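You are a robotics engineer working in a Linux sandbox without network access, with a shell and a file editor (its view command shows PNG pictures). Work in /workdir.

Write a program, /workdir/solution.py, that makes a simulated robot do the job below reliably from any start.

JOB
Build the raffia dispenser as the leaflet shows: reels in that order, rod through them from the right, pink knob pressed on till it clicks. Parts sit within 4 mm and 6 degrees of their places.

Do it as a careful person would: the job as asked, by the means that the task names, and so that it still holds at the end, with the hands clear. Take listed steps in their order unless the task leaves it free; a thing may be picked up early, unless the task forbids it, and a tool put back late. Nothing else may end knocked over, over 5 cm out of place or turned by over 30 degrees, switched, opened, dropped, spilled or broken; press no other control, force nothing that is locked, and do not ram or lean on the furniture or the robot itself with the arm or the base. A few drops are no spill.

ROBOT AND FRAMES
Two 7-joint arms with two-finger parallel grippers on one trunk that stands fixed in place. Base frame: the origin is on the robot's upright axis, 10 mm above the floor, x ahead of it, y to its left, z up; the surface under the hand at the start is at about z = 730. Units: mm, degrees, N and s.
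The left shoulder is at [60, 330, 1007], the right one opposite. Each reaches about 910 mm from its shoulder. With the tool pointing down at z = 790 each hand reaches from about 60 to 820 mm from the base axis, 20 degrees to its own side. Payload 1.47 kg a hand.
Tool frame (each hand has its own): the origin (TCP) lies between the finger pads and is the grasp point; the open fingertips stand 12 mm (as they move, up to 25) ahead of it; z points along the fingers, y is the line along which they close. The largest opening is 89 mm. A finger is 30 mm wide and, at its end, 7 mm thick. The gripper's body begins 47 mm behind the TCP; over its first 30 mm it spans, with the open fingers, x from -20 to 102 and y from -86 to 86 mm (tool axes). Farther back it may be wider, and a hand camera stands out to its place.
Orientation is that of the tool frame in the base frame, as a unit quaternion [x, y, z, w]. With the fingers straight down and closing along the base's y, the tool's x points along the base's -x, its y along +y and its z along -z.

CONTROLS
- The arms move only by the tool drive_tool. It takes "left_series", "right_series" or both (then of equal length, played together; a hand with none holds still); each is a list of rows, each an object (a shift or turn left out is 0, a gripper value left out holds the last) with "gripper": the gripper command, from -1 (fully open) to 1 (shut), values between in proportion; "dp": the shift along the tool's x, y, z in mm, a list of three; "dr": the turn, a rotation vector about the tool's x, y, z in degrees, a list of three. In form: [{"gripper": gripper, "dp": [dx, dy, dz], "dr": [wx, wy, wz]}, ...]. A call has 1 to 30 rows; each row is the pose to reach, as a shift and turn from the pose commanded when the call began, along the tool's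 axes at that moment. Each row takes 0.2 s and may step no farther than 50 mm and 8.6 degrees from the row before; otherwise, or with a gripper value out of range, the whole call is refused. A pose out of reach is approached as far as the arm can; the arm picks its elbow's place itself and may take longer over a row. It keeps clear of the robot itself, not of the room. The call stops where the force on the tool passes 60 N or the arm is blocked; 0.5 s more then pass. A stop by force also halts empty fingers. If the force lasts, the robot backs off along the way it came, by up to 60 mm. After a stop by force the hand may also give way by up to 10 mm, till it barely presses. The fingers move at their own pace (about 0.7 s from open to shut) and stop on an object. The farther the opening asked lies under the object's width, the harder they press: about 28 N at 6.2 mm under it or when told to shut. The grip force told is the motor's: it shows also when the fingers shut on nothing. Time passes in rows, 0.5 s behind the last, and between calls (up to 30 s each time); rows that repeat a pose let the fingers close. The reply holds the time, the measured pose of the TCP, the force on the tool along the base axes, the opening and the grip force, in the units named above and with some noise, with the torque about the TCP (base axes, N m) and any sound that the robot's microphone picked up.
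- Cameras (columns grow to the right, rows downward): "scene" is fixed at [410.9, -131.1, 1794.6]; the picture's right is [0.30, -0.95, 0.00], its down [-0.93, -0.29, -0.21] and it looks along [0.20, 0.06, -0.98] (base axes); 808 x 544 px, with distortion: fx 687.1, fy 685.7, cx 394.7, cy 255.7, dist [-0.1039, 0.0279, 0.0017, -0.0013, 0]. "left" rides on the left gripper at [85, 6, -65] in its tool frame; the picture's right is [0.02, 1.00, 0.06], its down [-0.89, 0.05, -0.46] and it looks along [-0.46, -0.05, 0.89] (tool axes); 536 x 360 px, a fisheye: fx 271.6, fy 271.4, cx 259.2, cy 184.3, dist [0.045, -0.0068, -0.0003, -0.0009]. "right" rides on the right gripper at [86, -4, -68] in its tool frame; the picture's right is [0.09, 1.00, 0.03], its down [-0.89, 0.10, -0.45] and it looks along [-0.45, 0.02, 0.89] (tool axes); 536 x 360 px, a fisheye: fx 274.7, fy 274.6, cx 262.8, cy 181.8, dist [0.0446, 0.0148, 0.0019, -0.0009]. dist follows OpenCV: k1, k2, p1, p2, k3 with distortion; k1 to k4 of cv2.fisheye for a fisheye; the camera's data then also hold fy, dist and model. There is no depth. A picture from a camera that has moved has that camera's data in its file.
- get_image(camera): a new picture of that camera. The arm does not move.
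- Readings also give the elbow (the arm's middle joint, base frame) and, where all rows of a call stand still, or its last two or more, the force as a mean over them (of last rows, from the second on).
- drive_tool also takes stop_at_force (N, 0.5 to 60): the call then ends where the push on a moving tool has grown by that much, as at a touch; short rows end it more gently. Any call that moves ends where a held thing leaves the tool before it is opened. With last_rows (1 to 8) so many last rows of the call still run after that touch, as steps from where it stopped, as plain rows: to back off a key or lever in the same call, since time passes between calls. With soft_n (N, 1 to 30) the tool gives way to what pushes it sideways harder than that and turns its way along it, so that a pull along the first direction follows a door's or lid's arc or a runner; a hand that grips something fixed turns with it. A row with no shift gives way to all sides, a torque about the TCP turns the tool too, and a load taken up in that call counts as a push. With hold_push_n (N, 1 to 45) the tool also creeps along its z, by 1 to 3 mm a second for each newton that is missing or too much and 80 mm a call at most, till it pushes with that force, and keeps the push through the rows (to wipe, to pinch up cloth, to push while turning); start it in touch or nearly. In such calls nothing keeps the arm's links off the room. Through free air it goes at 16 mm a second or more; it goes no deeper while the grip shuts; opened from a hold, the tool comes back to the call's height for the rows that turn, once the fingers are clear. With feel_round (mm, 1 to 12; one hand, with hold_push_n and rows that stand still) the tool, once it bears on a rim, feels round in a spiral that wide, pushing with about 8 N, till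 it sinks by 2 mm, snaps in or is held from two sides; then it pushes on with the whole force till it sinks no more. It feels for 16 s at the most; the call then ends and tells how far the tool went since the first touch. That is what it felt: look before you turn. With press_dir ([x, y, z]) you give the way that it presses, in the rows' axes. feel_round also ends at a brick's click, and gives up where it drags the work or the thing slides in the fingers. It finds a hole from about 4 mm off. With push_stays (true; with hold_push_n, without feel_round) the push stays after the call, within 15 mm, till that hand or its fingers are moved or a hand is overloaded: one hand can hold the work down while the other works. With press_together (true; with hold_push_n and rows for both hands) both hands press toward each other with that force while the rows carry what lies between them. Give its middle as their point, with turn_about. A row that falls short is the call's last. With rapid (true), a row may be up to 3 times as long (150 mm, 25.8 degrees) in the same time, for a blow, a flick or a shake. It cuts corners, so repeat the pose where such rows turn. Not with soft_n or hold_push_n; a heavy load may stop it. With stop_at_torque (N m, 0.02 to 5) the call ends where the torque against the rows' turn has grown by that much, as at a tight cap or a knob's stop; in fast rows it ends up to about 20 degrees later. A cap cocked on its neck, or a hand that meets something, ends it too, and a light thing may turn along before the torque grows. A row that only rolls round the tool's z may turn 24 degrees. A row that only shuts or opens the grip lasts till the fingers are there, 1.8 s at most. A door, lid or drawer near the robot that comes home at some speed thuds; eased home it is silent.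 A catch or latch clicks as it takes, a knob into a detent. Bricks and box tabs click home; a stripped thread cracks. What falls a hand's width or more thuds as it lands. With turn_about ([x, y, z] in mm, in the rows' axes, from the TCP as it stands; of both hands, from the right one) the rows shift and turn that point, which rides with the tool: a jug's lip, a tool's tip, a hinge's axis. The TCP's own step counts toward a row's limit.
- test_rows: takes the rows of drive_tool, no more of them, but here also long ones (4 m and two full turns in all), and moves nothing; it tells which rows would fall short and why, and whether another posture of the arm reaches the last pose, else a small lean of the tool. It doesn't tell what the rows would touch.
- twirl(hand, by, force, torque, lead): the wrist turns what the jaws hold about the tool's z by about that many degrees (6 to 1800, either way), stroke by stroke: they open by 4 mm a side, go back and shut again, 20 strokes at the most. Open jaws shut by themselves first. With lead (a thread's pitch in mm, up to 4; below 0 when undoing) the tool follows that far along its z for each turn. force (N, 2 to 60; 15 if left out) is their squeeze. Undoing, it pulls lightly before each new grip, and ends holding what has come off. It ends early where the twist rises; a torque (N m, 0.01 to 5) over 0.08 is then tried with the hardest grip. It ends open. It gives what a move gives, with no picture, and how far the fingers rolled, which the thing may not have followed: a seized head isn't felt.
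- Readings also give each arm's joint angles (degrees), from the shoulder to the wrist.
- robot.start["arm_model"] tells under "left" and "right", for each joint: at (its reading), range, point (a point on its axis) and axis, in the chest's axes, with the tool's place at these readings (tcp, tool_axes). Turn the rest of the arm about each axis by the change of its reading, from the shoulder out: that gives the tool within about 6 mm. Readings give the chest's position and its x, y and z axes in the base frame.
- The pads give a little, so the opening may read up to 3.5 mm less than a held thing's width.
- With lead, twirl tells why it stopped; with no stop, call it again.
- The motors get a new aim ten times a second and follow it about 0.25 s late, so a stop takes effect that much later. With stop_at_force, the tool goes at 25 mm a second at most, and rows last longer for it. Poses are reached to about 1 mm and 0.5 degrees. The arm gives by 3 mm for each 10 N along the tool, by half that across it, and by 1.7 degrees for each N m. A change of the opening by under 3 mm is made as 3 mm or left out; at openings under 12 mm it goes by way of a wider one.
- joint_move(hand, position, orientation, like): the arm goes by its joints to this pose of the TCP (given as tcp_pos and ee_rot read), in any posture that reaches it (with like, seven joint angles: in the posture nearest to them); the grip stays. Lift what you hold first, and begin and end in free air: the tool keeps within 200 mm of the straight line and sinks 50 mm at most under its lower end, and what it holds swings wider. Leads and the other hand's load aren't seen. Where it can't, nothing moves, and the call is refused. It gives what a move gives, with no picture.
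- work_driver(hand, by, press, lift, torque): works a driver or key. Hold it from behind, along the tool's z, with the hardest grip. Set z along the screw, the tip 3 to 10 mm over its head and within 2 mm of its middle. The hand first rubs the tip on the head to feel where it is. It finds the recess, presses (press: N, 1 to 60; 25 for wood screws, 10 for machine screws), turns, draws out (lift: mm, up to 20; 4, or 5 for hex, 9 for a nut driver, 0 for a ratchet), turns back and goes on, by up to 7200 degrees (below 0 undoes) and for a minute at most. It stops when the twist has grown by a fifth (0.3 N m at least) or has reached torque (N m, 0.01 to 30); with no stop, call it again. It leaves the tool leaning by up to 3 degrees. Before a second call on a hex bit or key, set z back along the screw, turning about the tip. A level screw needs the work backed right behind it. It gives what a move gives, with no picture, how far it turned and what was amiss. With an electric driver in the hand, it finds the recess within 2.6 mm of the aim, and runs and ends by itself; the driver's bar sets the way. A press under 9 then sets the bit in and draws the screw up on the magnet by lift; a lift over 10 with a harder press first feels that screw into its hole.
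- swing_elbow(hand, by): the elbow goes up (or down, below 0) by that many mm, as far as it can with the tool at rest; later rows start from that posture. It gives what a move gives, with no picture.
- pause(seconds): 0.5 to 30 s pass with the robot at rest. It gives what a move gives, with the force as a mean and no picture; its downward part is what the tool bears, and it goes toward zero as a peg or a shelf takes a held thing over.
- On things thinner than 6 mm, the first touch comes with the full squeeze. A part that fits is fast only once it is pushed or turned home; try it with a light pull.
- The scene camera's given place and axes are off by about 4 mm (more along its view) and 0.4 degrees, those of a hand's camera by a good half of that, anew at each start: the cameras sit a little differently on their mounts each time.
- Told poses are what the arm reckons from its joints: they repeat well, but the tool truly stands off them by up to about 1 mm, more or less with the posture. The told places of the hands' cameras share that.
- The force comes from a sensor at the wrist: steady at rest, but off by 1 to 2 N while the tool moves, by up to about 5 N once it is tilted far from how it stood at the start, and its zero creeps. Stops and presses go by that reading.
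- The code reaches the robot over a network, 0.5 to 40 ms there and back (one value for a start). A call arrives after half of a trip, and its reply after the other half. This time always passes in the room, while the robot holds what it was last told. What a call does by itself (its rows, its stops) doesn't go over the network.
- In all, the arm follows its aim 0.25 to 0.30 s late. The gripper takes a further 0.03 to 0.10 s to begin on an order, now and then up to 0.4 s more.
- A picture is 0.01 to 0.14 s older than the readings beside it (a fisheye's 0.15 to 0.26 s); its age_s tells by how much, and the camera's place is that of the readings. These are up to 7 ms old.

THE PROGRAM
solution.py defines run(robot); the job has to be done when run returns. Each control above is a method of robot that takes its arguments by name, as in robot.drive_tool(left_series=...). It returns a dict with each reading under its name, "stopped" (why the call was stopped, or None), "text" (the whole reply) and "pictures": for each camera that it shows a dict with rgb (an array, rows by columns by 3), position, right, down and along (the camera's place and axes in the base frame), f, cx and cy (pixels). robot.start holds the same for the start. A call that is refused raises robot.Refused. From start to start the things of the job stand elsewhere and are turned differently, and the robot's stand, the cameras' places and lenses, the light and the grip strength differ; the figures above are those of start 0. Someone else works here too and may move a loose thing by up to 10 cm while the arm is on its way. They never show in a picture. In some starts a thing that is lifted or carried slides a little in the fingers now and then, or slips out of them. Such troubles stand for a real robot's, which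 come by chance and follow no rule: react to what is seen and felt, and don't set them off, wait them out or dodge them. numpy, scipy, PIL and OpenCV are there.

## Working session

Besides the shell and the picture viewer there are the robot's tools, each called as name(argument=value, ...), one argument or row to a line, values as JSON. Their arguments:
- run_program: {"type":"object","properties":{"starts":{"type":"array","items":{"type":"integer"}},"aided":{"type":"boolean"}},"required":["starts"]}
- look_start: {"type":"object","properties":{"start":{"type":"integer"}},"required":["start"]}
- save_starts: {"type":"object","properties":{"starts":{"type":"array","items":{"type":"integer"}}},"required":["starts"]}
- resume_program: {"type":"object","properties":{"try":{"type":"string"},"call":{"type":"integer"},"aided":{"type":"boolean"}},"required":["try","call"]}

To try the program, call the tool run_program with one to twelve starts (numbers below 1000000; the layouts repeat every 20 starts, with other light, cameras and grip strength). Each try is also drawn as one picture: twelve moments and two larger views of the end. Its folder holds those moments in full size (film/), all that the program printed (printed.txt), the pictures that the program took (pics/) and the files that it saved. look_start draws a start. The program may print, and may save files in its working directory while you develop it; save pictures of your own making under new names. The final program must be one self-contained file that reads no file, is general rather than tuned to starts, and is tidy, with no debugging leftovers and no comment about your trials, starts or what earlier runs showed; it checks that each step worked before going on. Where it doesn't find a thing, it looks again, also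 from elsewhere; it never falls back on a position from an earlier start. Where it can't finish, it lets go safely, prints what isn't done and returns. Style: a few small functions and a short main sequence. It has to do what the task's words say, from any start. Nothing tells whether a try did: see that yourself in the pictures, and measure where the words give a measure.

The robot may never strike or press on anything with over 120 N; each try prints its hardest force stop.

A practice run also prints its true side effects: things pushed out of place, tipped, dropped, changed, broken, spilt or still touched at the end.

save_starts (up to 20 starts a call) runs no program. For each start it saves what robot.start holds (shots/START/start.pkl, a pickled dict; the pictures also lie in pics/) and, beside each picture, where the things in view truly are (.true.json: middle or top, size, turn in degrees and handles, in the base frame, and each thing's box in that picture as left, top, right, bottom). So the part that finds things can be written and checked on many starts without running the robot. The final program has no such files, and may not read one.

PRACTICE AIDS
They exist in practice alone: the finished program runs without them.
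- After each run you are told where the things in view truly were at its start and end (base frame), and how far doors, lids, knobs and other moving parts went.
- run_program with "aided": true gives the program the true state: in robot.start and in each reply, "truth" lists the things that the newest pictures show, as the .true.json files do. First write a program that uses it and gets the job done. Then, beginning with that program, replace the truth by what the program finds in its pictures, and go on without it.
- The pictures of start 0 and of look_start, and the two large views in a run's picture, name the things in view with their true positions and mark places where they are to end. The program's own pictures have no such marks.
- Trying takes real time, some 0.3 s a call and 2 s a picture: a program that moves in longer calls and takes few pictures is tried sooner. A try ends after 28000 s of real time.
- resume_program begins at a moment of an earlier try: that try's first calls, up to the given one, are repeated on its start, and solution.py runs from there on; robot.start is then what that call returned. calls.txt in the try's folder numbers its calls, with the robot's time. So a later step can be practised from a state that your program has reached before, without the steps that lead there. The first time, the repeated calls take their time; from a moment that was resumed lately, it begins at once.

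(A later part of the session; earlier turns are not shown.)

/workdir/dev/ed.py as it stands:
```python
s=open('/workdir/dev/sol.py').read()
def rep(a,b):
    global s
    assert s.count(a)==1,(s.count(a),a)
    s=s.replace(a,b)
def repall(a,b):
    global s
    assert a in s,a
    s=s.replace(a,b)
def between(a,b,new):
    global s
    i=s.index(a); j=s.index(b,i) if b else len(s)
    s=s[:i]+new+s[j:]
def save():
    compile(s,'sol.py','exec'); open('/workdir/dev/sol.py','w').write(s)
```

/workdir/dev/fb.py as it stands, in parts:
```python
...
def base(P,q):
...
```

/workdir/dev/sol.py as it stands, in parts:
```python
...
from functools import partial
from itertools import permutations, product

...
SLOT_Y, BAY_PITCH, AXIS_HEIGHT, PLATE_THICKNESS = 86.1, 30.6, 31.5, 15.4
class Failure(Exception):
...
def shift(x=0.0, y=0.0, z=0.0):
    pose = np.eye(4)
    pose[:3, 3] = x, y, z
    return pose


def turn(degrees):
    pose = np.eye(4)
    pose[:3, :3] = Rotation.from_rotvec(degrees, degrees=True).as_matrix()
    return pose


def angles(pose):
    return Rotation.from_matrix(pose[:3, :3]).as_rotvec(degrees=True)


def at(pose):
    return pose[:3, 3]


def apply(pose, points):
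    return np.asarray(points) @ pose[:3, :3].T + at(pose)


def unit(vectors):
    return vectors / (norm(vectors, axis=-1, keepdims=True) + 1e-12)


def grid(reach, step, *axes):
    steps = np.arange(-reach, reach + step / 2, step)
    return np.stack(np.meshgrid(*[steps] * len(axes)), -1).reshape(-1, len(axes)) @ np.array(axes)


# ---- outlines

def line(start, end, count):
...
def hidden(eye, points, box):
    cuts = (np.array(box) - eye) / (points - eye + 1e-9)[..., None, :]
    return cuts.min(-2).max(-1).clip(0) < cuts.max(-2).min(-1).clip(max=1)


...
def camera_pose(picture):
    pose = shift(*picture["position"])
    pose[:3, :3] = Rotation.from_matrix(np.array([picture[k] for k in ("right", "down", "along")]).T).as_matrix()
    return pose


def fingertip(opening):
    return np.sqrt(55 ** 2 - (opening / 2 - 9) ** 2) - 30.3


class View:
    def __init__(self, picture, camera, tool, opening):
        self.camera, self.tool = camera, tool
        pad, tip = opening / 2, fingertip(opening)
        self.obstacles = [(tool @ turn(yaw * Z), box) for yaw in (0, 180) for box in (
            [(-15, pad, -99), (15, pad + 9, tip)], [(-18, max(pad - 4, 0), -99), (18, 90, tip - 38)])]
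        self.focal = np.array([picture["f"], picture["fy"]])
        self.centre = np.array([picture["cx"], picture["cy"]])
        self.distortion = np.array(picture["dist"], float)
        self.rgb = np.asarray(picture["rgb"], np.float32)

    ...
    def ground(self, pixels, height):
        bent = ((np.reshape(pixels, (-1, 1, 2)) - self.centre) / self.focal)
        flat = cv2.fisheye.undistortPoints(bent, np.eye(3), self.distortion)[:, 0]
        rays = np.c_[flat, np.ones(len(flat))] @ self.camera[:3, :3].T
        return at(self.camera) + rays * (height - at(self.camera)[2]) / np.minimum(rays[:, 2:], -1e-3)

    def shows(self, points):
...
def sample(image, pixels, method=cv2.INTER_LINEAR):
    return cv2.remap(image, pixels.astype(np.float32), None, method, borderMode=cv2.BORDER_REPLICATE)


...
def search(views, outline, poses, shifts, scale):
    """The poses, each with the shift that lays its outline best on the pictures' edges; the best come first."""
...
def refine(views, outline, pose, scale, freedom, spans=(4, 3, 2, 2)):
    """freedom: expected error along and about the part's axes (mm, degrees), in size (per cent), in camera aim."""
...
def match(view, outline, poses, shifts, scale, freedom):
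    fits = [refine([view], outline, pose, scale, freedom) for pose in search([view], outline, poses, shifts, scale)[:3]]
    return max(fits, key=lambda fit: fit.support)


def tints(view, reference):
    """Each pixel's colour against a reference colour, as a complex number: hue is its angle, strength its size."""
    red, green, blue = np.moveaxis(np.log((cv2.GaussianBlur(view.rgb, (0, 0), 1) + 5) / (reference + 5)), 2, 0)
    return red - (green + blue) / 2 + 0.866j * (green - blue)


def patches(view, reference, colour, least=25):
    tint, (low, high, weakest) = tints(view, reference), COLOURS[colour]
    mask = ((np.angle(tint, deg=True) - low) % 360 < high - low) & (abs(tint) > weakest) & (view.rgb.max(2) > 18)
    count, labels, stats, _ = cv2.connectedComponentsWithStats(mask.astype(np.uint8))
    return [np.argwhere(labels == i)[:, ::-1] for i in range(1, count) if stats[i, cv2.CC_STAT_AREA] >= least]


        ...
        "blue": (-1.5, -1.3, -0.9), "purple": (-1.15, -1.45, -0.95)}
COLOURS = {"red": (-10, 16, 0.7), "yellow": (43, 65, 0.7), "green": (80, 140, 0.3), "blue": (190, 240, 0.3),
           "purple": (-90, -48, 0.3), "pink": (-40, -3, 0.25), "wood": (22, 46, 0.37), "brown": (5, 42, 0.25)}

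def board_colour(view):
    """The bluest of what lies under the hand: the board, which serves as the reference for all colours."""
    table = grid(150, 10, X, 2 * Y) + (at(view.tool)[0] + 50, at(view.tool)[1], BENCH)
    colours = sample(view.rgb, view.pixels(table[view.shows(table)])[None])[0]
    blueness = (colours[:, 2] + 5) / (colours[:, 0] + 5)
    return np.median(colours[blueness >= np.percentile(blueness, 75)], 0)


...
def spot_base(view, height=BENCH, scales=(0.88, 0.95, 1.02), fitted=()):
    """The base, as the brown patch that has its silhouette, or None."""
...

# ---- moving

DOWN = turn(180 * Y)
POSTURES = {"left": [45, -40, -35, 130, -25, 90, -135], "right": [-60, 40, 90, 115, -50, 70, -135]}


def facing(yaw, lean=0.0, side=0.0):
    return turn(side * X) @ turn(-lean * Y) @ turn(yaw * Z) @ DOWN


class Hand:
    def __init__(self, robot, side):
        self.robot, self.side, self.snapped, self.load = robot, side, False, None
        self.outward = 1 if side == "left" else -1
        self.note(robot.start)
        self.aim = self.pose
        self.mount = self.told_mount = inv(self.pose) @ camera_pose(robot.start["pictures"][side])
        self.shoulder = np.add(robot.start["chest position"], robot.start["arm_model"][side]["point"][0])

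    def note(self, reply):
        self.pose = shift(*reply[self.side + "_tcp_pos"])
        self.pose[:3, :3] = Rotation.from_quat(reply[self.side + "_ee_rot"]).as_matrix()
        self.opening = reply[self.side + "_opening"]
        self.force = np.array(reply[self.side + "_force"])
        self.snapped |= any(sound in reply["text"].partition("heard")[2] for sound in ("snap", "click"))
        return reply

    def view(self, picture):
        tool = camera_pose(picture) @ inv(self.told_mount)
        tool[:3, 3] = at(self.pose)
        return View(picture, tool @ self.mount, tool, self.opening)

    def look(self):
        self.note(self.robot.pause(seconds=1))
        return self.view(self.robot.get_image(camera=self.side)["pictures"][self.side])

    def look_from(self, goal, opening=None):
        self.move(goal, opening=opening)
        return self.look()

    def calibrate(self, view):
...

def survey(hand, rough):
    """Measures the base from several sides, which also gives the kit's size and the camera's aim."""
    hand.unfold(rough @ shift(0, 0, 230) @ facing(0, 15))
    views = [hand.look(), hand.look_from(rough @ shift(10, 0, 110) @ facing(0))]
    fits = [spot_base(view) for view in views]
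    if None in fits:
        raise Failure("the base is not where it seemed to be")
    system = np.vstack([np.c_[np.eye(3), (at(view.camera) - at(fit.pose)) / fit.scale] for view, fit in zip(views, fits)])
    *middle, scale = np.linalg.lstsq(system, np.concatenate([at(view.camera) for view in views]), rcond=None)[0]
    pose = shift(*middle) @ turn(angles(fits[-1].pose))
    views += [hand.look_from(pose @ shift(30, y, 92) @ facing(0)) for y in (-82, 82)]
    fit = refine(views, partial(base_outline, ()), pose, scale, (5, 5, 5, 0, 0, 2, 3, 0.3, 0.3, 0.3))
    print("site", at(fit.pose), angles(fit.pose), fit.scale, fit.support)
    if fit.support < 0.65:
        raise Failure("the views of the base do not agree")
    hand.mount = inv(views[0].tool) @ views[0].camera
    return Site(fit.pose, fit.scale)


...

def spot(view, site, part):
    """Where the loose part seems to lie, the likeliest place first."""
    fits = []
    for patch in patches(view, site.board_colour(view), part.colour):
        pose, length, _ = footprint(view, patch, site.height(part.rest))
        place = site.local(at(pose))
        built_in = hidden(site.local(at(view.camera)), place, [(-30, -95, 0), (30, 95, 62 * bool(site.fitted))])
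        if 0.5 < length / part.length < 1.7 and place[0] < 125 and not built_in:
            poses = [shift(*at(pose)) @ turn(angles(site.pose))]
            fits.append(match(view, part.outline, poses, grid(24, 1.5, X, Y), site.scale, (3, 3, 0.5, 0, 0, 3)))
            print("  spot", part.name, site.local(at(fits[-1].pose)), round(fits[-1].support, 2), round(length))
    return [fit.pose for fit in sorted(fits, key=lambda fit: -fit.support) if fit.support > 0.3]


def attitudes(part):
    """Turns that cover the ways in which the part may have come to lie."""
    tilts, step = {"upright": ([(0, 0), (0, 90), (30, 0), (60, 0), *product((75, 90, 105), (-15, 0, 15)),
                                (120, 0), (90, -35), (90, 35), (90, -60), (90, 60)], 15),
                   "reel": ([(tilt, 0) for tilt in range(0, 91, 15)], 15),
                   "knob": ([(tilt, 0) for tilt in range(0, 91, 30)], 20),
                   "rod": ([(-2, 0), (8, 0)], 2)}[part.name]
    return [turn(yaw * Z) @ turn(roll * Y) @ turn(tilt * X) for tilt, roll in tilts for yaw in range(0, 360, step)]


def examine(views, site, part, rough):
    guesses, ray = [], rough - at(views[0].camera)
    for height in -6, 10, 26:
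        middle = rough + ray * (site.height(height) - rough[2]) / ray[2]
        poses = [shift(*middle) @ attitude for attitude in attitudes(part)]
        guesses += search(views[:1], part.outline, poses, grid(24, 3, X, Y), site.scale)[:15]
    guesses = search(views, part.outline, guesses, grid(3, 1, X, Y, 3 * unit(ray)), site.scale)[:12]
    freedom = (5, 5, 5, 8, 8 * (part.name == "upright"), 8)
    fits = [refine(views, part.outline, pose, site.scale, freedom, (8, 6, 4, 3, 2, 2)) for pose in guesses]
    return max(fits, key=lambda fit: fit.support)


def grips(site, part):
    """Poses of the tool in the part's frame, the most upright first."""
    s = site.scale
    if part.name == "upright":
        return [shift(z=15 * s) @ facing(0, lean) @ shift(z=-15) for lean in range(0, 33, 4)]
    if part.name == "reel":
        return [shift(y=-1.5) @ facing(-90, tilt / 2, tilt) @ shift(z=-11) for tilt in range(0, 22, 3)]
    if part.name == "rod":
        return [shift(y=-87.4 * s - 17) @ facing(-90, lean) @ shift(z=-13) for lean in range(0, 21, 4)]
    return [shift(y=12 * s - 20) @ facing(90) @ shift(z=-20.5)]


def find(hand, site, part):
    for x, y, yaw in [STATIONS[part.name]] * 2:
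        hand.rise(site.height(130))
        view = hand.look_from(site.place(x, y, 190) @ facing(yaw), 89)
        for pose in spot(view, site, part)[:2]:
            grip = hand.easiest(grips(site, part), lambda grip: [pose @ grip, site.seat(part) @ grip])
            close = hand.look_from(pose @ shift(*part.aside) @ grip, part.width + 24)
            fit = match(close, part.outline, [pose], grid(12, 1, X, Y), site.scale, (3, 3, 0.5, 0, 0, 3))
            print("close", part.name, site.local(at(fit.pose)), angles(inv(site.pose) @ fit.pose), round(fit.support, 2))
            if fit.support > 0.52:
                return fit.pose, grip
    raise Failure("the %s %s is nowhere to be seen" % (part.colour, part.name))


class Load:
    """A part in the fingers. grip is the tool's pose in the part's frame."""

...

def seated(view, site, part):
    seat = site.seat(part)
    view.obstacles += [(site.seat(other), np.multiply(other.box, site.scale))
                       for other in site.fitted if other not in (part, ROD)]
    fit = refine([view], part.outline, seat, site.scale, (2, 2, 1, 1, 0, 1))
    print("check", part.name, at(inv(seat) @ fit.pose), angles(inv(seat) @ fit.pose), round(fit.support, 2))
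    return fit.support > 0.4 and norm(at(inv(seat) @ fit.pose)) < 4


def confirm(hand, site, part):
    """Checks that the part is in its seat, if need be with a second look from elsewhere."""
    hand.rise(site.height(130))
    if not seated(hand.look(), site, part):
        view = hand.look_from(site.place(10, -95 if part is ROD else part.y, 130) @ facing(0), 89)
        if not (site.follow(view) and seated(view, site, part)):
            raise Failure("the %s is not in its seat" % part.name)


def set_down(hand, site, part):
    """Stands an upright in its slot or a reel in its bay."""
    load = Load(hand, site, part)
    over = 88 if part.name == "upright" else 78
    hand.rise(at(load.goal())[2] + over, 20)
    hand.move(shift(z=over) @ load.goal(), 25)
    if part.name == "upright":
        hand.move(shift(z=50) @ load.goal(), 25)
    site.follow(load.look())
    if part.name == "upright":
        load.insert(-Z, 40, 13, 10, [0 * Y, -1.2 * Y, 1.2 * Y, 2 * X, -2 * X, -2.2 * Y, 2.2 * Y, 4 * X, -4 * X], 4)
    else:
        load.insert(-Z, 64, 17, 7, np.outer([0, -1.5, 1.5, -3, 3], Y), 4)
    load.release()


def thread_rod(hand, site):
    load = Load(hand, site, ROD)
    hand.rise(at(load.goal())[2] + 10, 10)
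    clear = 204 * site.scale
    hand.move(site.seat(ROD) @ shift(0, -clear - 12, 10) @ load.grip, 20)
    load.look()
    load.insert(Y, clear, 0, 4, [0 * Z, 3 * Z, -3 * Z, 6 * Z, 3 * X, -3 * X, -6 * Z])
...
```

```bash
cd /workdir/dev && cp sol.py sol_v5.py && cat > e.py <<'EOF'
from ed import *
import ed
rep('''# ---- outlines
''','''def cloud(box, count=5):
    return np.array(list(product(*np.linspace(*box, count).T)))


def block(x, y, half_x, half_y, top):
    return np.array([(x - half_x, y - half_y, -999), (x + half_x, y + half_y, top)])


# ---- outlines
''')
rep('''def fingertip(opening):
    return np.sqrt(55 ** 2 - (opening / 2 - 9) ** 2) - 30.3
''','''def fingertip(opening):
    return np.sqrt(55 ** 2 - (opening / 2 - 9) ** 2) - 30.3


def finger_boxes(opening, play=0):
    pad, tip = opening / 2, fingertip(opening)
    boxes = np.array([[(-15, pad, tip - 45), (15, pad + 9 + play, tip)], [(-18, pad - 4, -80), (18, pad + 45, tip - 40)]])
    return [*boxes, *boxes * (1, -1, 1)]
''')
between('''        pad, tip = opening / 2, fingertip(opening)
        self.obstacles''','''        self.focal''','''        self.obstacles = [(tool, box) for box in finger_boxes(opening)]
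''')
between('def patches','    count, labels','''def patches(view, reference, colour, least=25):
    tint, (low, high, weakest, darkest) = tints(view, reference), COLOURS[colour]
    mask = ((np.angle(tint, deg=True) - low) % 360 < high - low) & (abs(tint) > weakest)
    mask &= (view.rgb[..., 1] >= darkest * reference[1]) & (view.rgb.max(2) > 18)
''')
between('COLOURS = {','\n\ndef board_colour','''COLOURS = {"red": (-10, 16, 0.7, 0), "yellow": (43, 65, 0.7, 0), "green": (80, 140, 0.3, 0),
           "blue": (190, 240, 0.3, 0), "purple": (-90, -48, 0.3, 0), "pink": (-40, -3, 0.25, 0),
           "wood": (22, 51, 0.22, 0.66), "brown": (5, 42, 0.25, 0)}
''')
between('# ---- moving','def survey','''# ---- moving

DOWN = turn(180 * Y)
POSTURES = {"left": [45, -40, -35, 130, -25, 90, -135], "right": [-60, 40, 90, 115, -50, 70, -135]}
WRIST_MIDDLES = {"left": 170, "right": -150}


def facing(yaw, lean=0.0, side=0.0):
    return turn(side * X) @ turn(-lean * Y) @ turn(yaw * Z) @ DOWN


class Hand:
    def __init__(self, robot, side):
        self.robot, self.side, self.outward = robot, side, 1 if side == "left" else -1
        self.calibrated, self.snapped, self.load, self.let_go_at = False, False, None, None
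        self.note(robot.start)
        self.aim = self.pose
        self.mount = self.told_mount = inv(self.pose) @ camera_pose(robot.start["pictures"][side])
        self.shoulder = np.add(robot.start["chest position"], robot.start["arm_model"][side]["point"][0])
        self.first_view = self.view(robot.start["pictures"][side])

    def note(self, reply):
        self.pose = shift(*reply[self.side + "_tcp_pos"])
        self.pose[:3, :3] = Rotation.from_quat(reply[self.side + "_ee_rot"]).as_matrix()
        self.opening = reply[self.side + "_opening"]
        self.force = np.array(reply[self.side + "_force"])
        self.snapped |= any(sound in reply["text"].partition("heard")[2] for sound in ("snap", "click"))
        return reply

    def view(self, picture):
        """The first picture of the open fingers also tells how the camera truly sits on the hand."""
        tool = camera_pose(picture) @ inv(self.told_mount)
        tool[:3, 3] = at(self.pose)
        view = View(picture, tool @ self.mount, tool, self.opening)
        if not self.calibrated and self.opening > 88:
            fit = match(view, finger_outline, [tool], grid(10, 1, X, Y, Z), 1, (3, 3, 3))
            print("calibrated", self.side, fit.support)
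            if fit.support > 0.6:
                self.calibrated, self.mount = True, inv(fit.pose) @ view.camera
                view.camera = tool @ self.mount
        return view

    def look(self):
        self.note(self.robot.pause(seconds=1))
        return self.view(self.robot.get_image(camera=self.side)["pictures"][self.side])

    def look_from(self, goal, opening=89):
        self.move(goal, opening=opening)
        return self.look()

    def easy_yaw(self, point):
        way = point - self.shoulder
        return np.degrees(np.arctan2(way[1], way[0])) + WRIST_MIDDLES[self.side]

    def twist(self, pose):
        yaw = np.degrees(np.arctan2(-pose[1, 0] - pose[0, 1], pose[1, 1] - pose[0, 0]))
        return (yaw - self.easy_yaw(at(pose)) + 180) % 360 - 180

    def strain(self, pose):
        """How awkward the pose is: leaning, overstretching the arm and twisting the wrist all count."""
        way = apply(inv(pose), self.shoulder - 60 * Z) + 247 * Z
        stretch = np.hypot(norm(way[:2]) - 76, way[2])
        return 7.5 * (1 + pose[2, 2]) + (max(stretch - 625, 0) + max(abs(self.twist(pose)) - 155, 0)) / 5

    def path(self, start, goal, step, turn_step=8):
        """Poses from start to goal that turn the way round that the wrist can follow."""
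        yaws = [self.easy_yaw(at(pose)) + self.twist(pose) for pose in (start, goal)]
        ends = [np.r_[at(pose), angles(pose @ inv(facing(yaw))), yaw] for pose, yaw in zip((start, goal), yaws)]
        way = ends[1] - ends[0]
        count = int(max(min(norm(way[:3]) / step, 29), (norm(way[3:6]) + abs(way[6])) / turn_step)) + 1
        return [shift(*p[:3]) @ turn(p[3:6]) @ facing(p[6]) for p in np.linspace(*ends, count + 1)[1:]]

    def rows(self, poses):
        return [{"dp": at(way).tolist(), "dr": angles(way).tolist()} for way in inv(self.aim) @ poses]

    def reaches(self, *goals):
        poses = [pose for start, goal in zip((self.aim, *goals), goals) for pose in self.path(start, goal, 999, 70)]
        try:
            return "every row is in reach" in self.robot.test_rows(**{self.side + "_series": self.rows(poses)})["text"]
        except self.robot.Refused:
            return False

    def drive(self, goal, step=40, opening=None, **options):
        rows = self.rows(self.path(self.aim, goal, step))
        if opening is not None:
            rows[0]["gripper"] = max(1 - 2 * opening / 89, -1)
        reply = self.note(self.robot.drive_tool(**{self.side + "_series": rows}, **options))
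        self.aim = self.pose if "commanded pose" in reply["text"] else goal
        if self.load and (self.opening < 3 or "left the tool" in reply["text"]):
            self.load, self.let_go_at = None, at(self.pose)
            raise Failure("the part slipped out of the fingers")
        return reply

    def move(self, goal, step=40, opening=None):
        for pose in self.path(self.aim, goal, 999, 170):
            if self.drive(pose, step, opening)["stopped"]:
                break
        miss = inv(goal) @ self.pose
        if norm(at(miss)) > 4 or norm(angles(miss)) > 2:
            self.aim = self.pose
            raise Failure("the %s hand did not get where it should" % self.side)
        self.aim = goal @ shift(*at(miss) / 3) @ turn(angles(miss) / 3)

    def grip(self, opening):
        self.drive(self.aim, opening=opening)

    def unfold(self, goal):
        self.note(self.robot.joint_move(hand=self.side, position=at(goal).tolist(), like=POSTURES[self.side],
                                        orientation=Rotation.from_matrix(goal[:3, :3]).as_quat().tolist()))
        self.aim = goal

    def rise(self, height, step=40):
        if at(self.aim)[2] < height - 1:
            self.move(raised(self.aim, height), step)

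    def feel(self, goal, force, step=3):
        """Goes toward the goal and a little past it, till something keeps resisting; gives the distance left."""
        way = unit(at(goal) - at(self.aim))
        while True:
            before = (at(goal) - at(self.pose)) @ way
            stopped = self.drive(shift(*2 * way) @ goal, step, stop_at_force=force)["stopped"]
            short = (at(goal) - at(self.pose)) @ way
            if not stopped or short < 1.5 or before - short < 1 or self.snapped:
                return short


def raised(pose, height):
    return shift(z=max(height - at(pose)[2], 0)) @ pose


# ---- the kit

Part = namedtuple("Part", "name colour y outline box rest station aside")
UPRIGHT = Part("upright", "wood", SLOT_Y, upright_outline, ((-24, -5, -45), (24, 5, 31)), 32,
               (10, 100, 0), (0, -45, 60))
REEL = Part("reel", None, 0, reel_outline, ((-27, -13, -27), (27, 13, 27)), 14.3, (-30, 170, 0), (0, -25, 65))
ROD = Part("rod", "wood", -4, rod_outline, ((-11, -110, -11), (11, 110, 11)), 4.7, (-70, -230, -20), (0, 95, 100))
KNOB = Part("knob", "pink", 104.6, knob_outline, ((-11, -12, -11), (11, 12, 11)), -0.4, (-125, 110, 60), (0, 35, 70))
FIXTURES = [block(0, 0, 999, 999, -24.4), block(-40, 0, 155, 420, -PLATE_THICKNESS), block(0, 0, 48, 112, 0),
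            block(0, 0, 24, 78, 21.6), block(-125, 72, 14, 10, -6),
            *[block(45, y, 30, 15, 0.5) for y in (200, 275)], *[block(-125, y, 12, 8, 2) for y in (-190, -310)],
            *[block(-125, y, 27, 17, -1) for y in range(130, 371, 60)],
            *[block(x + 99, 0, 99, 999, top) for x, top in ((130, 60), (180, 140), (230, 250))]]
RACKED = [*[block(45, y, 24, 5, 63) for y in (200, 275)], *[block(-125, y, 25, 13, 41) for y in range(130, 371, 60)],
          block(-125, -263, 11, 110, 16), block(-125, 72, 11, 12, 11)]


def padded(box, margin=1.5):
    return np.add(box, [[-margin], [margin]])


class Site:
    """The base's pose, the kit's size, the parts still in their racks and those fitted so far."""

    def __init__(self, pose, scale):
        self.pose, self.scale, self.racked, self.fitted = pose, scale, list(RACKED), []

    def place(self, x, y, z):
        return self.pose @ shift(*np.multiply((x, y, z), self.scale))

    def seat(self, part):
        return self.place(0, part.y, AXIS_HEIGHT) @ turn(180 * Z * (part is KNOB))

    def height(self, z):
        return at(self.pose)[2] + z * self.scale

    def local(self, points):
        return apply(inv(self.pose), points) / self.scale

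    def built(self):
        return [np.add(part.box, (0, part.y, AXIS_HEIGHT)) * (0.92, 1, 1) for part in self.fitted]

    def depths(self, points):
        """For each point, obstacle and axis: how far inside the obstacle the point lies."""
        low, high = np.swapaxes(FIXTURES + self.racked + self.built(), 0, 1)
        points = self.local(points)[:, None]
        return np.minimum(points - low, high - points) * self.scale

    def board_colour(self, view):
        points = apply(self.place(-40, 0, -PLATE_THICKNESS), grid(130, 5, X, 2.9 * Y))
        return np.median(sample(view.rgb, view.pixels(points[view.shows(points)])[None])[0], 0)

    def follow(self, view, height=0.0):
        """Takes up any shift of the base; tells whether the base was seen."""
        outline, freedom = partial(base_outline, self.fitted), (1, 1, height, 0, 0, 0.3)
        fit = refine([view], outline, self.pose, self.scale, freedom)
        if fit.support <= 0.55:
            poses = [self.pose @ turn(yaw * Z) for yaw in range(-6, 7)]
            fit = match(view, outline, poses, grid(30, 1, X, Y), self.scale, freedom)
        print("follow", at(inv(self.pose) @ fit.pose), angles(inv(self.pose) @ fit.pose)[2].round(2), round(fit.support, 2))
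        if fit.support > 0.55:
            self.pose = fit.pose
        return fit.support > 0.55


def find_base(hand):
    spots = (shift(x, y, 1040) @ facing(0, 10) for x, y in ((500, -200), (380, -330), (380, -80), (560, -120)))
    for view in chain([hand.first_view], map(hand.look_from, spots)):
        fit = spot_base(view)
        if fit:
            return fit.pose
    raise Failure("the base is nowhere to be seen")


''')
rep('import permutations, product','import chain, permutations, product')
between('def spot(view','def attitudes','''def sightings(view, site, part, others):
    """The places where the part's colour shows outside the other things, the largest first."""
    pixels = np.vstack([(0, 0), *patches(view, site.board_colour(view), part.colour)])[::5]
    points = view.ground(pixels, site.height(part.rest))[1:]
    for box in [block(0, 0, 0, 0, -99), *others]:
        points = points[~hidden(site.local(at(view.camera)), site.local(points), padded(box, 4))]
    points = points[(site.local(points)[:, 0] < 130) & (abs(site.local(points)[:, 1]) < 480)]
    places, radius = [], max(0.45 * np.ptp(part.box, axis=0).max(), 25)
    while len(points) > 5 and len(places) < 5:
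        densest = points[KDTree(points).query_ball_point(points, radius, return_length=True).argmax()]
        near = norm(points - densest, axis=1) < 1.4 * radius
        if near.sum() > 5:
            places.append(np.percentile(points[near], (3, 97), axis=0).mean(0))
        points = points[~near]
    return places


def find_in_rack(hand, site, part):
    """The part's pose if it stands in its rack, square to the base, else None."""
    x, y, yaw = part.station
    view, freedom = hand.look_from(site.place(x, y, 190) @ facing(yaw)), (3, 3, 0.5, 0, 0, 3)
    fits = [match(view, part.outline, [shift(*place) @ turn(angles(site.pose))], grid(24, 1.5, X, Y), site.scale, freedom)
            for place in sightings(view, site, part, site.built())]
    for fit in sorted(fits, key=lambda fit: -fit.support)[:2]:
        print("  spot", part.name, site.local(at(fit.pose)), round(fit.support, 2))
        if fit.support > 0.3:
            poses = [fit.pose @ shift(*part.aside) @ grip for grip in straight_grips(site, part)]
            close = hand.look_from(min(poses, key=hand.strain), span(part, inv(fit.pose) @ poses[0]) + 24)
            fit = match(close, part.outline, [fit.pose], grid(12, 1, X, Y), site.scale, freedom)
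            print("close", part.name, site.local(at(fit.pose)), angles(inv(site.pose) @ fit.pose), round(fit.support, 2))
            if fit.support > 0.52:
                return fit.pose
    return None


def views_of(hand, site, place, height, yaws):
    """Pictures of the place from those of the given sides that the arm can reach."""
    axis, views = unit(np.cross(place - hand.shoulder, Z)), []
    for yaw in yaws:
        poses = [shift(*place[:2], site.height(0)) @ turn(lean * axis) @ facing(hand.easy_yaw(place) + yaw)
                 @ shift(30, 0, -height / np.cos(np.radians(lean))) for lean in range(0, 41, 5)]
        pose = min(poses, key=partial(effort, hand, site, 89))
        if hand.reaches(pose):
            views.append(hand.look_from(pose))
            views[-1].obstacles += [(site.pose, box * site.scale) for box in site.built()]
    return views


''')
between('def examine','def seated','''def examine(views, site, part, rough):
    """Fits the part, lying in any way, to several views."""
    guesses = []
    for height in -6, 10, 26, 42:
        poses = [shift(*rough[:2], site.height(height)) @ attitude for attitude in attitudes(part)]
        guesses += search(views, part.outline, poses, grid(30, 3, X, Y), site.scale)[:15]
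    guesses = search(views, part.outline, guesses, grid(4, 1, X, Y, 2 * Z), site.scale)[:12]
    freedom = (5, 5, 5, 8, 8 * (part.name == "upright"), 8)
    fits = [refine(views, part.outline, pose, site.scale, freedom, (8, 6, 4, 3, 2, 2)) for pose in guesses]
    return max(fits, key=lambda fit: fit.support)


def find_astray(hand, site, part):
    """Searches the bench for the part, starting where it left the fingers."""
    stations = [at(site.place(-40, y, 0)) for y in (120, 300, -100, -300)]
    others, examined = site.built(), []
    if hand.let_go_at is not None:
        stations.insert(0, hand.let_go_at)
        others += site.racked * (part.colour == "wood")
    for yaw, station in product((60, -90), stations):
        for view in views_of(hand, site, station, 190, [yaw * -hand.outward]):
            for place in sightings(view, site, part, others)[:3]:
                if norm((place - station)[:2]) < 220 and all(norm(place - other) > 15 for other in examined):
                    examined.append(place)
                    views = views_of(hand, site, place, 140, np.multiply((-110, 0, 110), hand.outward))
                    fit = examine(views + [view] * (len(views) < 2), site, part, place)
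                    print("examined", part.name, site.local(place), site.local(at(fit.pose)), (inv(site.pose) @ fit.pose)[:3, 1:3].T.ravel(), round(fit.support, 2), len(views))
                    if fit.support > (0.6 if part.colour == "wood" else 0.5):
                        return fit.pose
    raise Failure("the %s %s is nowhere to be seen" % (part.colour, part.name))


def find(hand, site, part):
    hand.rise(site.height(130))
    pose = find_in_rack(hand, site, part) if hand.let_go_at is None else None
    return find_astray(hand, site, part) if pose is None else pose


# ---- gripping

def span(part, grip):
    return np.ptp(part.box, axis=0) @ abs(grip[:3, 1])


def straight_grips(site, part):
    """Poses of the tool in the part's frame that take it from above as it stands in its rack or seat."""
    if part.name == "upright":
        return [shift(z=15 * site.scale) @ facing(0, lean) @ shift(z=-15) for lean in range(-48, 49, 4)]
    if part.name == "reel":
        return [shift(y=-1.5) @ facing(-90, tilt / 2, tilt) @ shift(z=-11) for tilt in range(0, 22, 3)]
    if part is ROD:
        return [shift(y=-87.4 * site.scale - 17) @ facing(-90, lean) @ shift(z=-14.5) for lean in range(0, 21, 4)]
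    return [shift(y=12 * site.scale - 20) @ facing(90) @ shift(z=-20.5)]


def slanted_grips(site, part, axes=(0,)):
    """Grips across the width that stay clear of one face, so that the part can be taken while it lies on it."""
    grips = []
    for axis, side, yaw in product(axes, (0, *range(30, 91, 15), *range(-30, -91, -15)), (-90, 90)):
        y = np.sign(side) * (part.box[1][1] * site.scale - 1 - 15 * np.cos(np.radians(side)))
        z = -3 if part.name != "upright" or axis else -17
        tip = shift(z=np.mean(part.box, 0)[2] * bool(axis)) @ turn(axis * Y) @ shift(0, y, z) @ facing(yaw, 0, side)
        grips.append(tip @ shift(z=-fingertip(span(part, tip) * site.scale)))
    return grips


def errands(site, part):
    """Where the part may be taken, and in which grips: to its seat, or to a clear spot for a better grip."""
    straight, board = straight_grips(site, part), 2 - PLATE_THICKNESS
    if part.name == "upright":
        return [(site.seat(part), straight), (site.seat(part), slanted_grips(site, part)),
                (site.place(-25, -180, board + 5) @ turn(90 * X), straight + slanted_grips(site, part, (0, 90)))]
    if part.name == "reel":
        spots = site.place(-25, -280, board + 27), site.place(-25, -170, board + 13) @ turn(90 * X)
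    elif part is KNOB:
        spots = [site.place(-35, 300, board + 11), *[site.place(-35, 170, board + 12) @ turn(a * X) for a in (90, -90)]]
    else:
        spots = []
    return [(site.seat(part), straight)] + [(spot, straight + slanted_grips(site, part)) for spot in spots]


def symmetries(part):
    rolls = [0] if part.name == "upright" else sorted(range(-174, 181, 6), key=abs)
    flips = (0, 180) if part.name in ("upright", "reel") else (0,)
    return np.array([turn(flip * Z) @ turn(roll * Y) for flip in flips for roll in rolls])


@cache
def gripper_points(opening):
    body = [((0, -25, -110), (102, 25, -47)), ((-50, -50, -260), (50, 50, -110))]
    return np.vstack([cloud(box, 4) for box in finger_boxes(opening, 6) + body])


def effort(hand, site, opening, tool):
    """The arm's strain in this pose, plus how deep the gripper would be in anything."""
    strain = hand.strain(tool)
    if strain > 30 or tool[2, 2] > -0.3:
        return np.inf
    return strain + 1.5 * max(site.depths(apply(tool, gripper_points(opening))).min(2).max(), 0)


def plan_errand(hand, site, part, ends, grips, limit):
    """The easiest grip within the limit, with the part's pose at either end turned to suit it, or None."""
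    poses = np.array(ends)[:, None] @ symmetries(part)
    tools = poses[:, :, None] @ grips
    costs = np.zeros(tools.shape[:3])
    for end, way, grip in np.ndindex(costs.shape):
        opening = round(span(part, grips[grip]) * site.scale)
        costs[end, way, grip] = effort(hand, site, opening, tools[end, way, grip]) + way / len(poses[0])
    while costs.min(1).sum(0).min() < limit:
        grip = costs.min(1).sum(0).argmin()
        ways, route = costs[:, :, grip].argmin(1), []
        for end, way in enumerate(ways):
            tool = tools[end, way, grip]
            route += [raised(tool, site.height(110)), tool, raised(tool, site.height(110))]
            if not hand.reaches(*route):
                costs[end, norm(tools[end, ..., :3, :3] - tool[:3, :3], axis=(2, 3)) < 0.3] = np.inf
                break
        else:
            print("plan", grip, ways, costs[[0, 1], ways, grip], [(round(np.degrees(np.arccos(-t[2, 2].clip(-1)))), round(hand.twist(t))) for t in route[1::3]])
            return grips[grip], *poses[[0, 1], ways]
    return None


def plan(hand, site, part, pose):
    for limit, (target, grips) in product((10, 30), errands(site, part)):
        found = plan_errand(hand, site, part, (pose, target), grips, limit)
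        if found:
            return found
    raise Failure("the %s lies where the fingers cannot get at it" % part.name)


class Load:
    """A part in the fingers. grip is the tool's pose in the part's frame; target is relative to the base."""

    def __init__(self, hand, site, part):
        self.hand, self.site, self.part = hand, site, part
        self.grip, pose, target = plan(hand, site, part, find(hand, site, part))
        self.home, self.target, self.entry = pose @ self.grip, inv(site.pose) @ target, None
        self.width = span(part, self.grip) * site.scale
        site.racked[:] = [box for box in site.racked if norm((box.mean(0) - site.local(at(pose)))[:2]) > 8]
        up = unit(Z - self.home[2, 1] * self.home[:3, 1])
        hand.move(raised(shift(*45 * up) @ self.home, at(hand.aim)[2]), opening=self.width + 14)
        hand.drive(shift(*45 * up) @ self.home, 20)
        hand.drive(self.home, 5, stop_at_force=6)
        hand.let_go_at = at(pose)
        hand.grip(0)
        if abs(hand.opening - self.width) > 4 or norm(at(hand.pose) - at(self.home)) > 5:
            raise Failure("the fingers missed the " + part.name)
        hand.load, hand.let_go_at, view = self, None, hand.look()
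        fit = refine([view], part.outline, view.tool @ inv(self.grip), site.scale, self.play())
        self.seen = inv(view.tool) @ fit.pose
        print("gripped", part.name, at(self.grip @ self.seen), angles(self.grip @ self.seen), round(fit.support, 2))

    def play(self):
        """How the part can slide between the pads: mostly downward, and round the line along which they close."""
        closing = abs(self.grip[:3, 1])
        return *(1 - closing) * (1.2, 1.2, 3.7) + 0.3, *closing * 1.7 + 0.3

    def goal(self):
        return self.site.pose @ self.target @ self.grip

    def carry(self, goal):
        """Takes the part to the goal, no higher than the things on the way ask for."""
        hand = self.hand
        points = apply(inv(self.grip), cloud(self.part.box, 7) * self.site.scale)
        points, height = np.vstack([points, gripper_points(round(self.width))]), max(at(goal)[2], at(hand.aim)[2])
        for pose in hand.path(hand.aim, goal, 15):
            depths = self.site.depths(apply(pose, points))
            height = max(height, at(pose)[2] + depths[depths[..., :2].min(2) > -6, 2].max() + 12)
        hand.rise(min(at(hand.aim)[2] + 18, height), 6)
        hand.rise(height, 20)
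        hand.move(raised(goal, height), 25)
        if height > at(goal)[2] + 1:
            hand.move(goal, 20)

    def look(self):
        """A picture, from which any slide of the part in the fingers is taken into account."""
        view = self.hand.look()
        pose, part = view.tool @ self.seen, self.part
        fit = refine([view], part.outline, pose, self.site.scale, self.play())
        slid = match(view, part.outline, [pose], grid(6, 0.5, Z, view.tool[:3, 0] / 3) - 4 * Z, self.site.scale, self.play())
        for f in fit, slid:
            print("held", part.name, at(inv(pose) @ f.pose), angles(inv(pose) @ f.pose), round(f.support, 2))
        slide = inv(pose) @ (slid if slid.support > fit.support + 0.05 else fit).pose
        if norm(apply(slide, part.box) - part.box, axis=1).max() > 2:
            self.seen, self.grip = self.seen @ slide, inv(slide) @ self.grip
        view.obstacles.append((view.tool @ self.seen, padded(part.box) * self.site.scale))
        return view

    def insert(self, way, clear, depth, force, nudges, slack=2.5):
        """Feeds the part home from clear mm away. Where it catches, it backs out and tries a little to the side."""
        way, nudges = (np.array(vectors) @ self.site.pose[:3, :3].T for vectors in (way, nudges))
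        self.entry = shift(*-clear * way) @ self.goal()
        for nudge in nudges:
            self.hand.move(shift(*(nudge - clear * way)) @ self.goal(), 8)
            short = self.hand.feel(shift(*nudge) @ self.goal(), force)
            print("insert", self.part.name, nudge, round(short, 1))
            if short > slack:
                self.look()
                short = (at(self.goal()) - at(self.hand.pose)) @ way
            if short <= slack or self.hand.snapped:
                return
            clear = max(depth, short) + 4
            self.hand.move(shift(*(short - clear) * way) @ self.hand.aim, 5)
        raise Failure("the %s does not go home" % self.part.name)

    def release(self):
        self.hand.load = None
        self.hand.grip(self.width + 14)

    def lay_down(self, goal):
        if self.entry is not None:
            self.hand.move(self.entry, 5)
        self.carry(shift(z=20) @ goal)
        self.hand.feel(goal, 3)
        self.release()
        self.hand.let_go_at = at(goal @ inv(self.grip))
        self.hand.rise(at(self.hand.aim)[2] + 40, 10)


def fetch(hand, site, part):
    """Picks the part up ready for its seat. One that has fallen over is first turned, by way of a clear spot."""
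    for _ in range(4):
        load = Load(hand, site, part)
        if np.allclose(at(site.pose @ load.target), at(site.seat(part))):
            return load
        load.lay_down(load.goal())
    raise Failure("the %s cannot be brought the right way up" % part.name)


''')
between('def seated',None,'''def seated(view, site, part):
    seat = site.seat(part)
    view.obstacles += [(site.seat(other), padded(other.box) * site.scale) for other in site.fitted if other is not ROD]
    fit = refine([view], part.outline, seat, site.scale, (2, 2, 1, 1, 0, 1))
    print("check", part.name, at(inv(seat) @ fit.pose), angles(inv(seat) @ fit.pose), round(fit.support, 2))
    return fit.support > 0.5 and norm(at(inv(seat) @ fit.pose)) < 4


def confirm(hand, site, part):
    """Tells whether the part is in its seat, if need be after a second look from elsewhere."""
    hand.rise(site.height(130))
    if part not in (ROD, KNOB) and seated(hand.look(), site, part):
        return True
    view = hand.look_from(site.place(10, -95 if part is ROD else part.y, 130) @ facing(0))
    return site.follow(view) and seated(view, site, part)


def stand_upright(hand, site, part):
    load = fetch(hand, site, part)
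    load.carry(shift(z=50) @ load.goal())
    site.follow(load.look())
    load.insert(-Z, 40, 13, 10, [0 * Y, *[sign * nudge for nudge in (1.2 * Y, 2 * X, 2.4 * Y, 4 * X, 3.8 * Y, 5.2 * Y)
                                          for sign in (-1, 1)]], 4)
    load.release()


def lay_reel(hand, site, part):
    load = fetch(hand, site, part)
    load.carry(shift(z=76) @ load.goal())
    site.follow(load.look())
    load.insert(-Z, 64, 17, 7, np.outer([0, -1.5, 1.5, -3, 3], Y), 4)
    load.release()


def thread_rod(hand, site, part):
    load = fetch(hand, site, part)
    off, clear = site.local(at(load.goal())) - site.local(at(hand.aim)), 204 * site.scale
    if 0 < off[1] + 5 < 202 and abs(off[0]) < 15 and abs(off[2]) < 25:
        clear = off[1] * site.scale + 3
    else:
        load.carry(shift(*(10 * Z - (clear + 12) * site.pose[:3, 1])) @ load.goal())
        load.look()
    load.insert(Y, clear, 0, 4, [0 * Z, 3 * Z, -3 * Z, 6 * Z, 3 * X, -3 * X, -6 * Z])
    load.release()


def drive_both(hands, goals, step):
    paths = [hand.path(hand.aim, goal, step) for hand, goal in zip(hands, goals)]
    paths = [path + path[-1:] * (max(map(len, paths)) - len(path)) for path in paths]
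    reply = hands[0].robot.drive_tool(**{hand.side + "_series": hand.rows(path) for hand, path in zip(hands, paths)})
    for hand, goal in zip(hands, goals):
        hand.note(reply)
        hand.aim = hand.pose if reply["stopped"] else goal
''')
save()
EOF
python e.py && python - <<'E'
import sys; print(sys.version)
E
```

```text
3.13.15 (main, Aug  5 2026, 12:25:43) [GCC 15.3.0]
```

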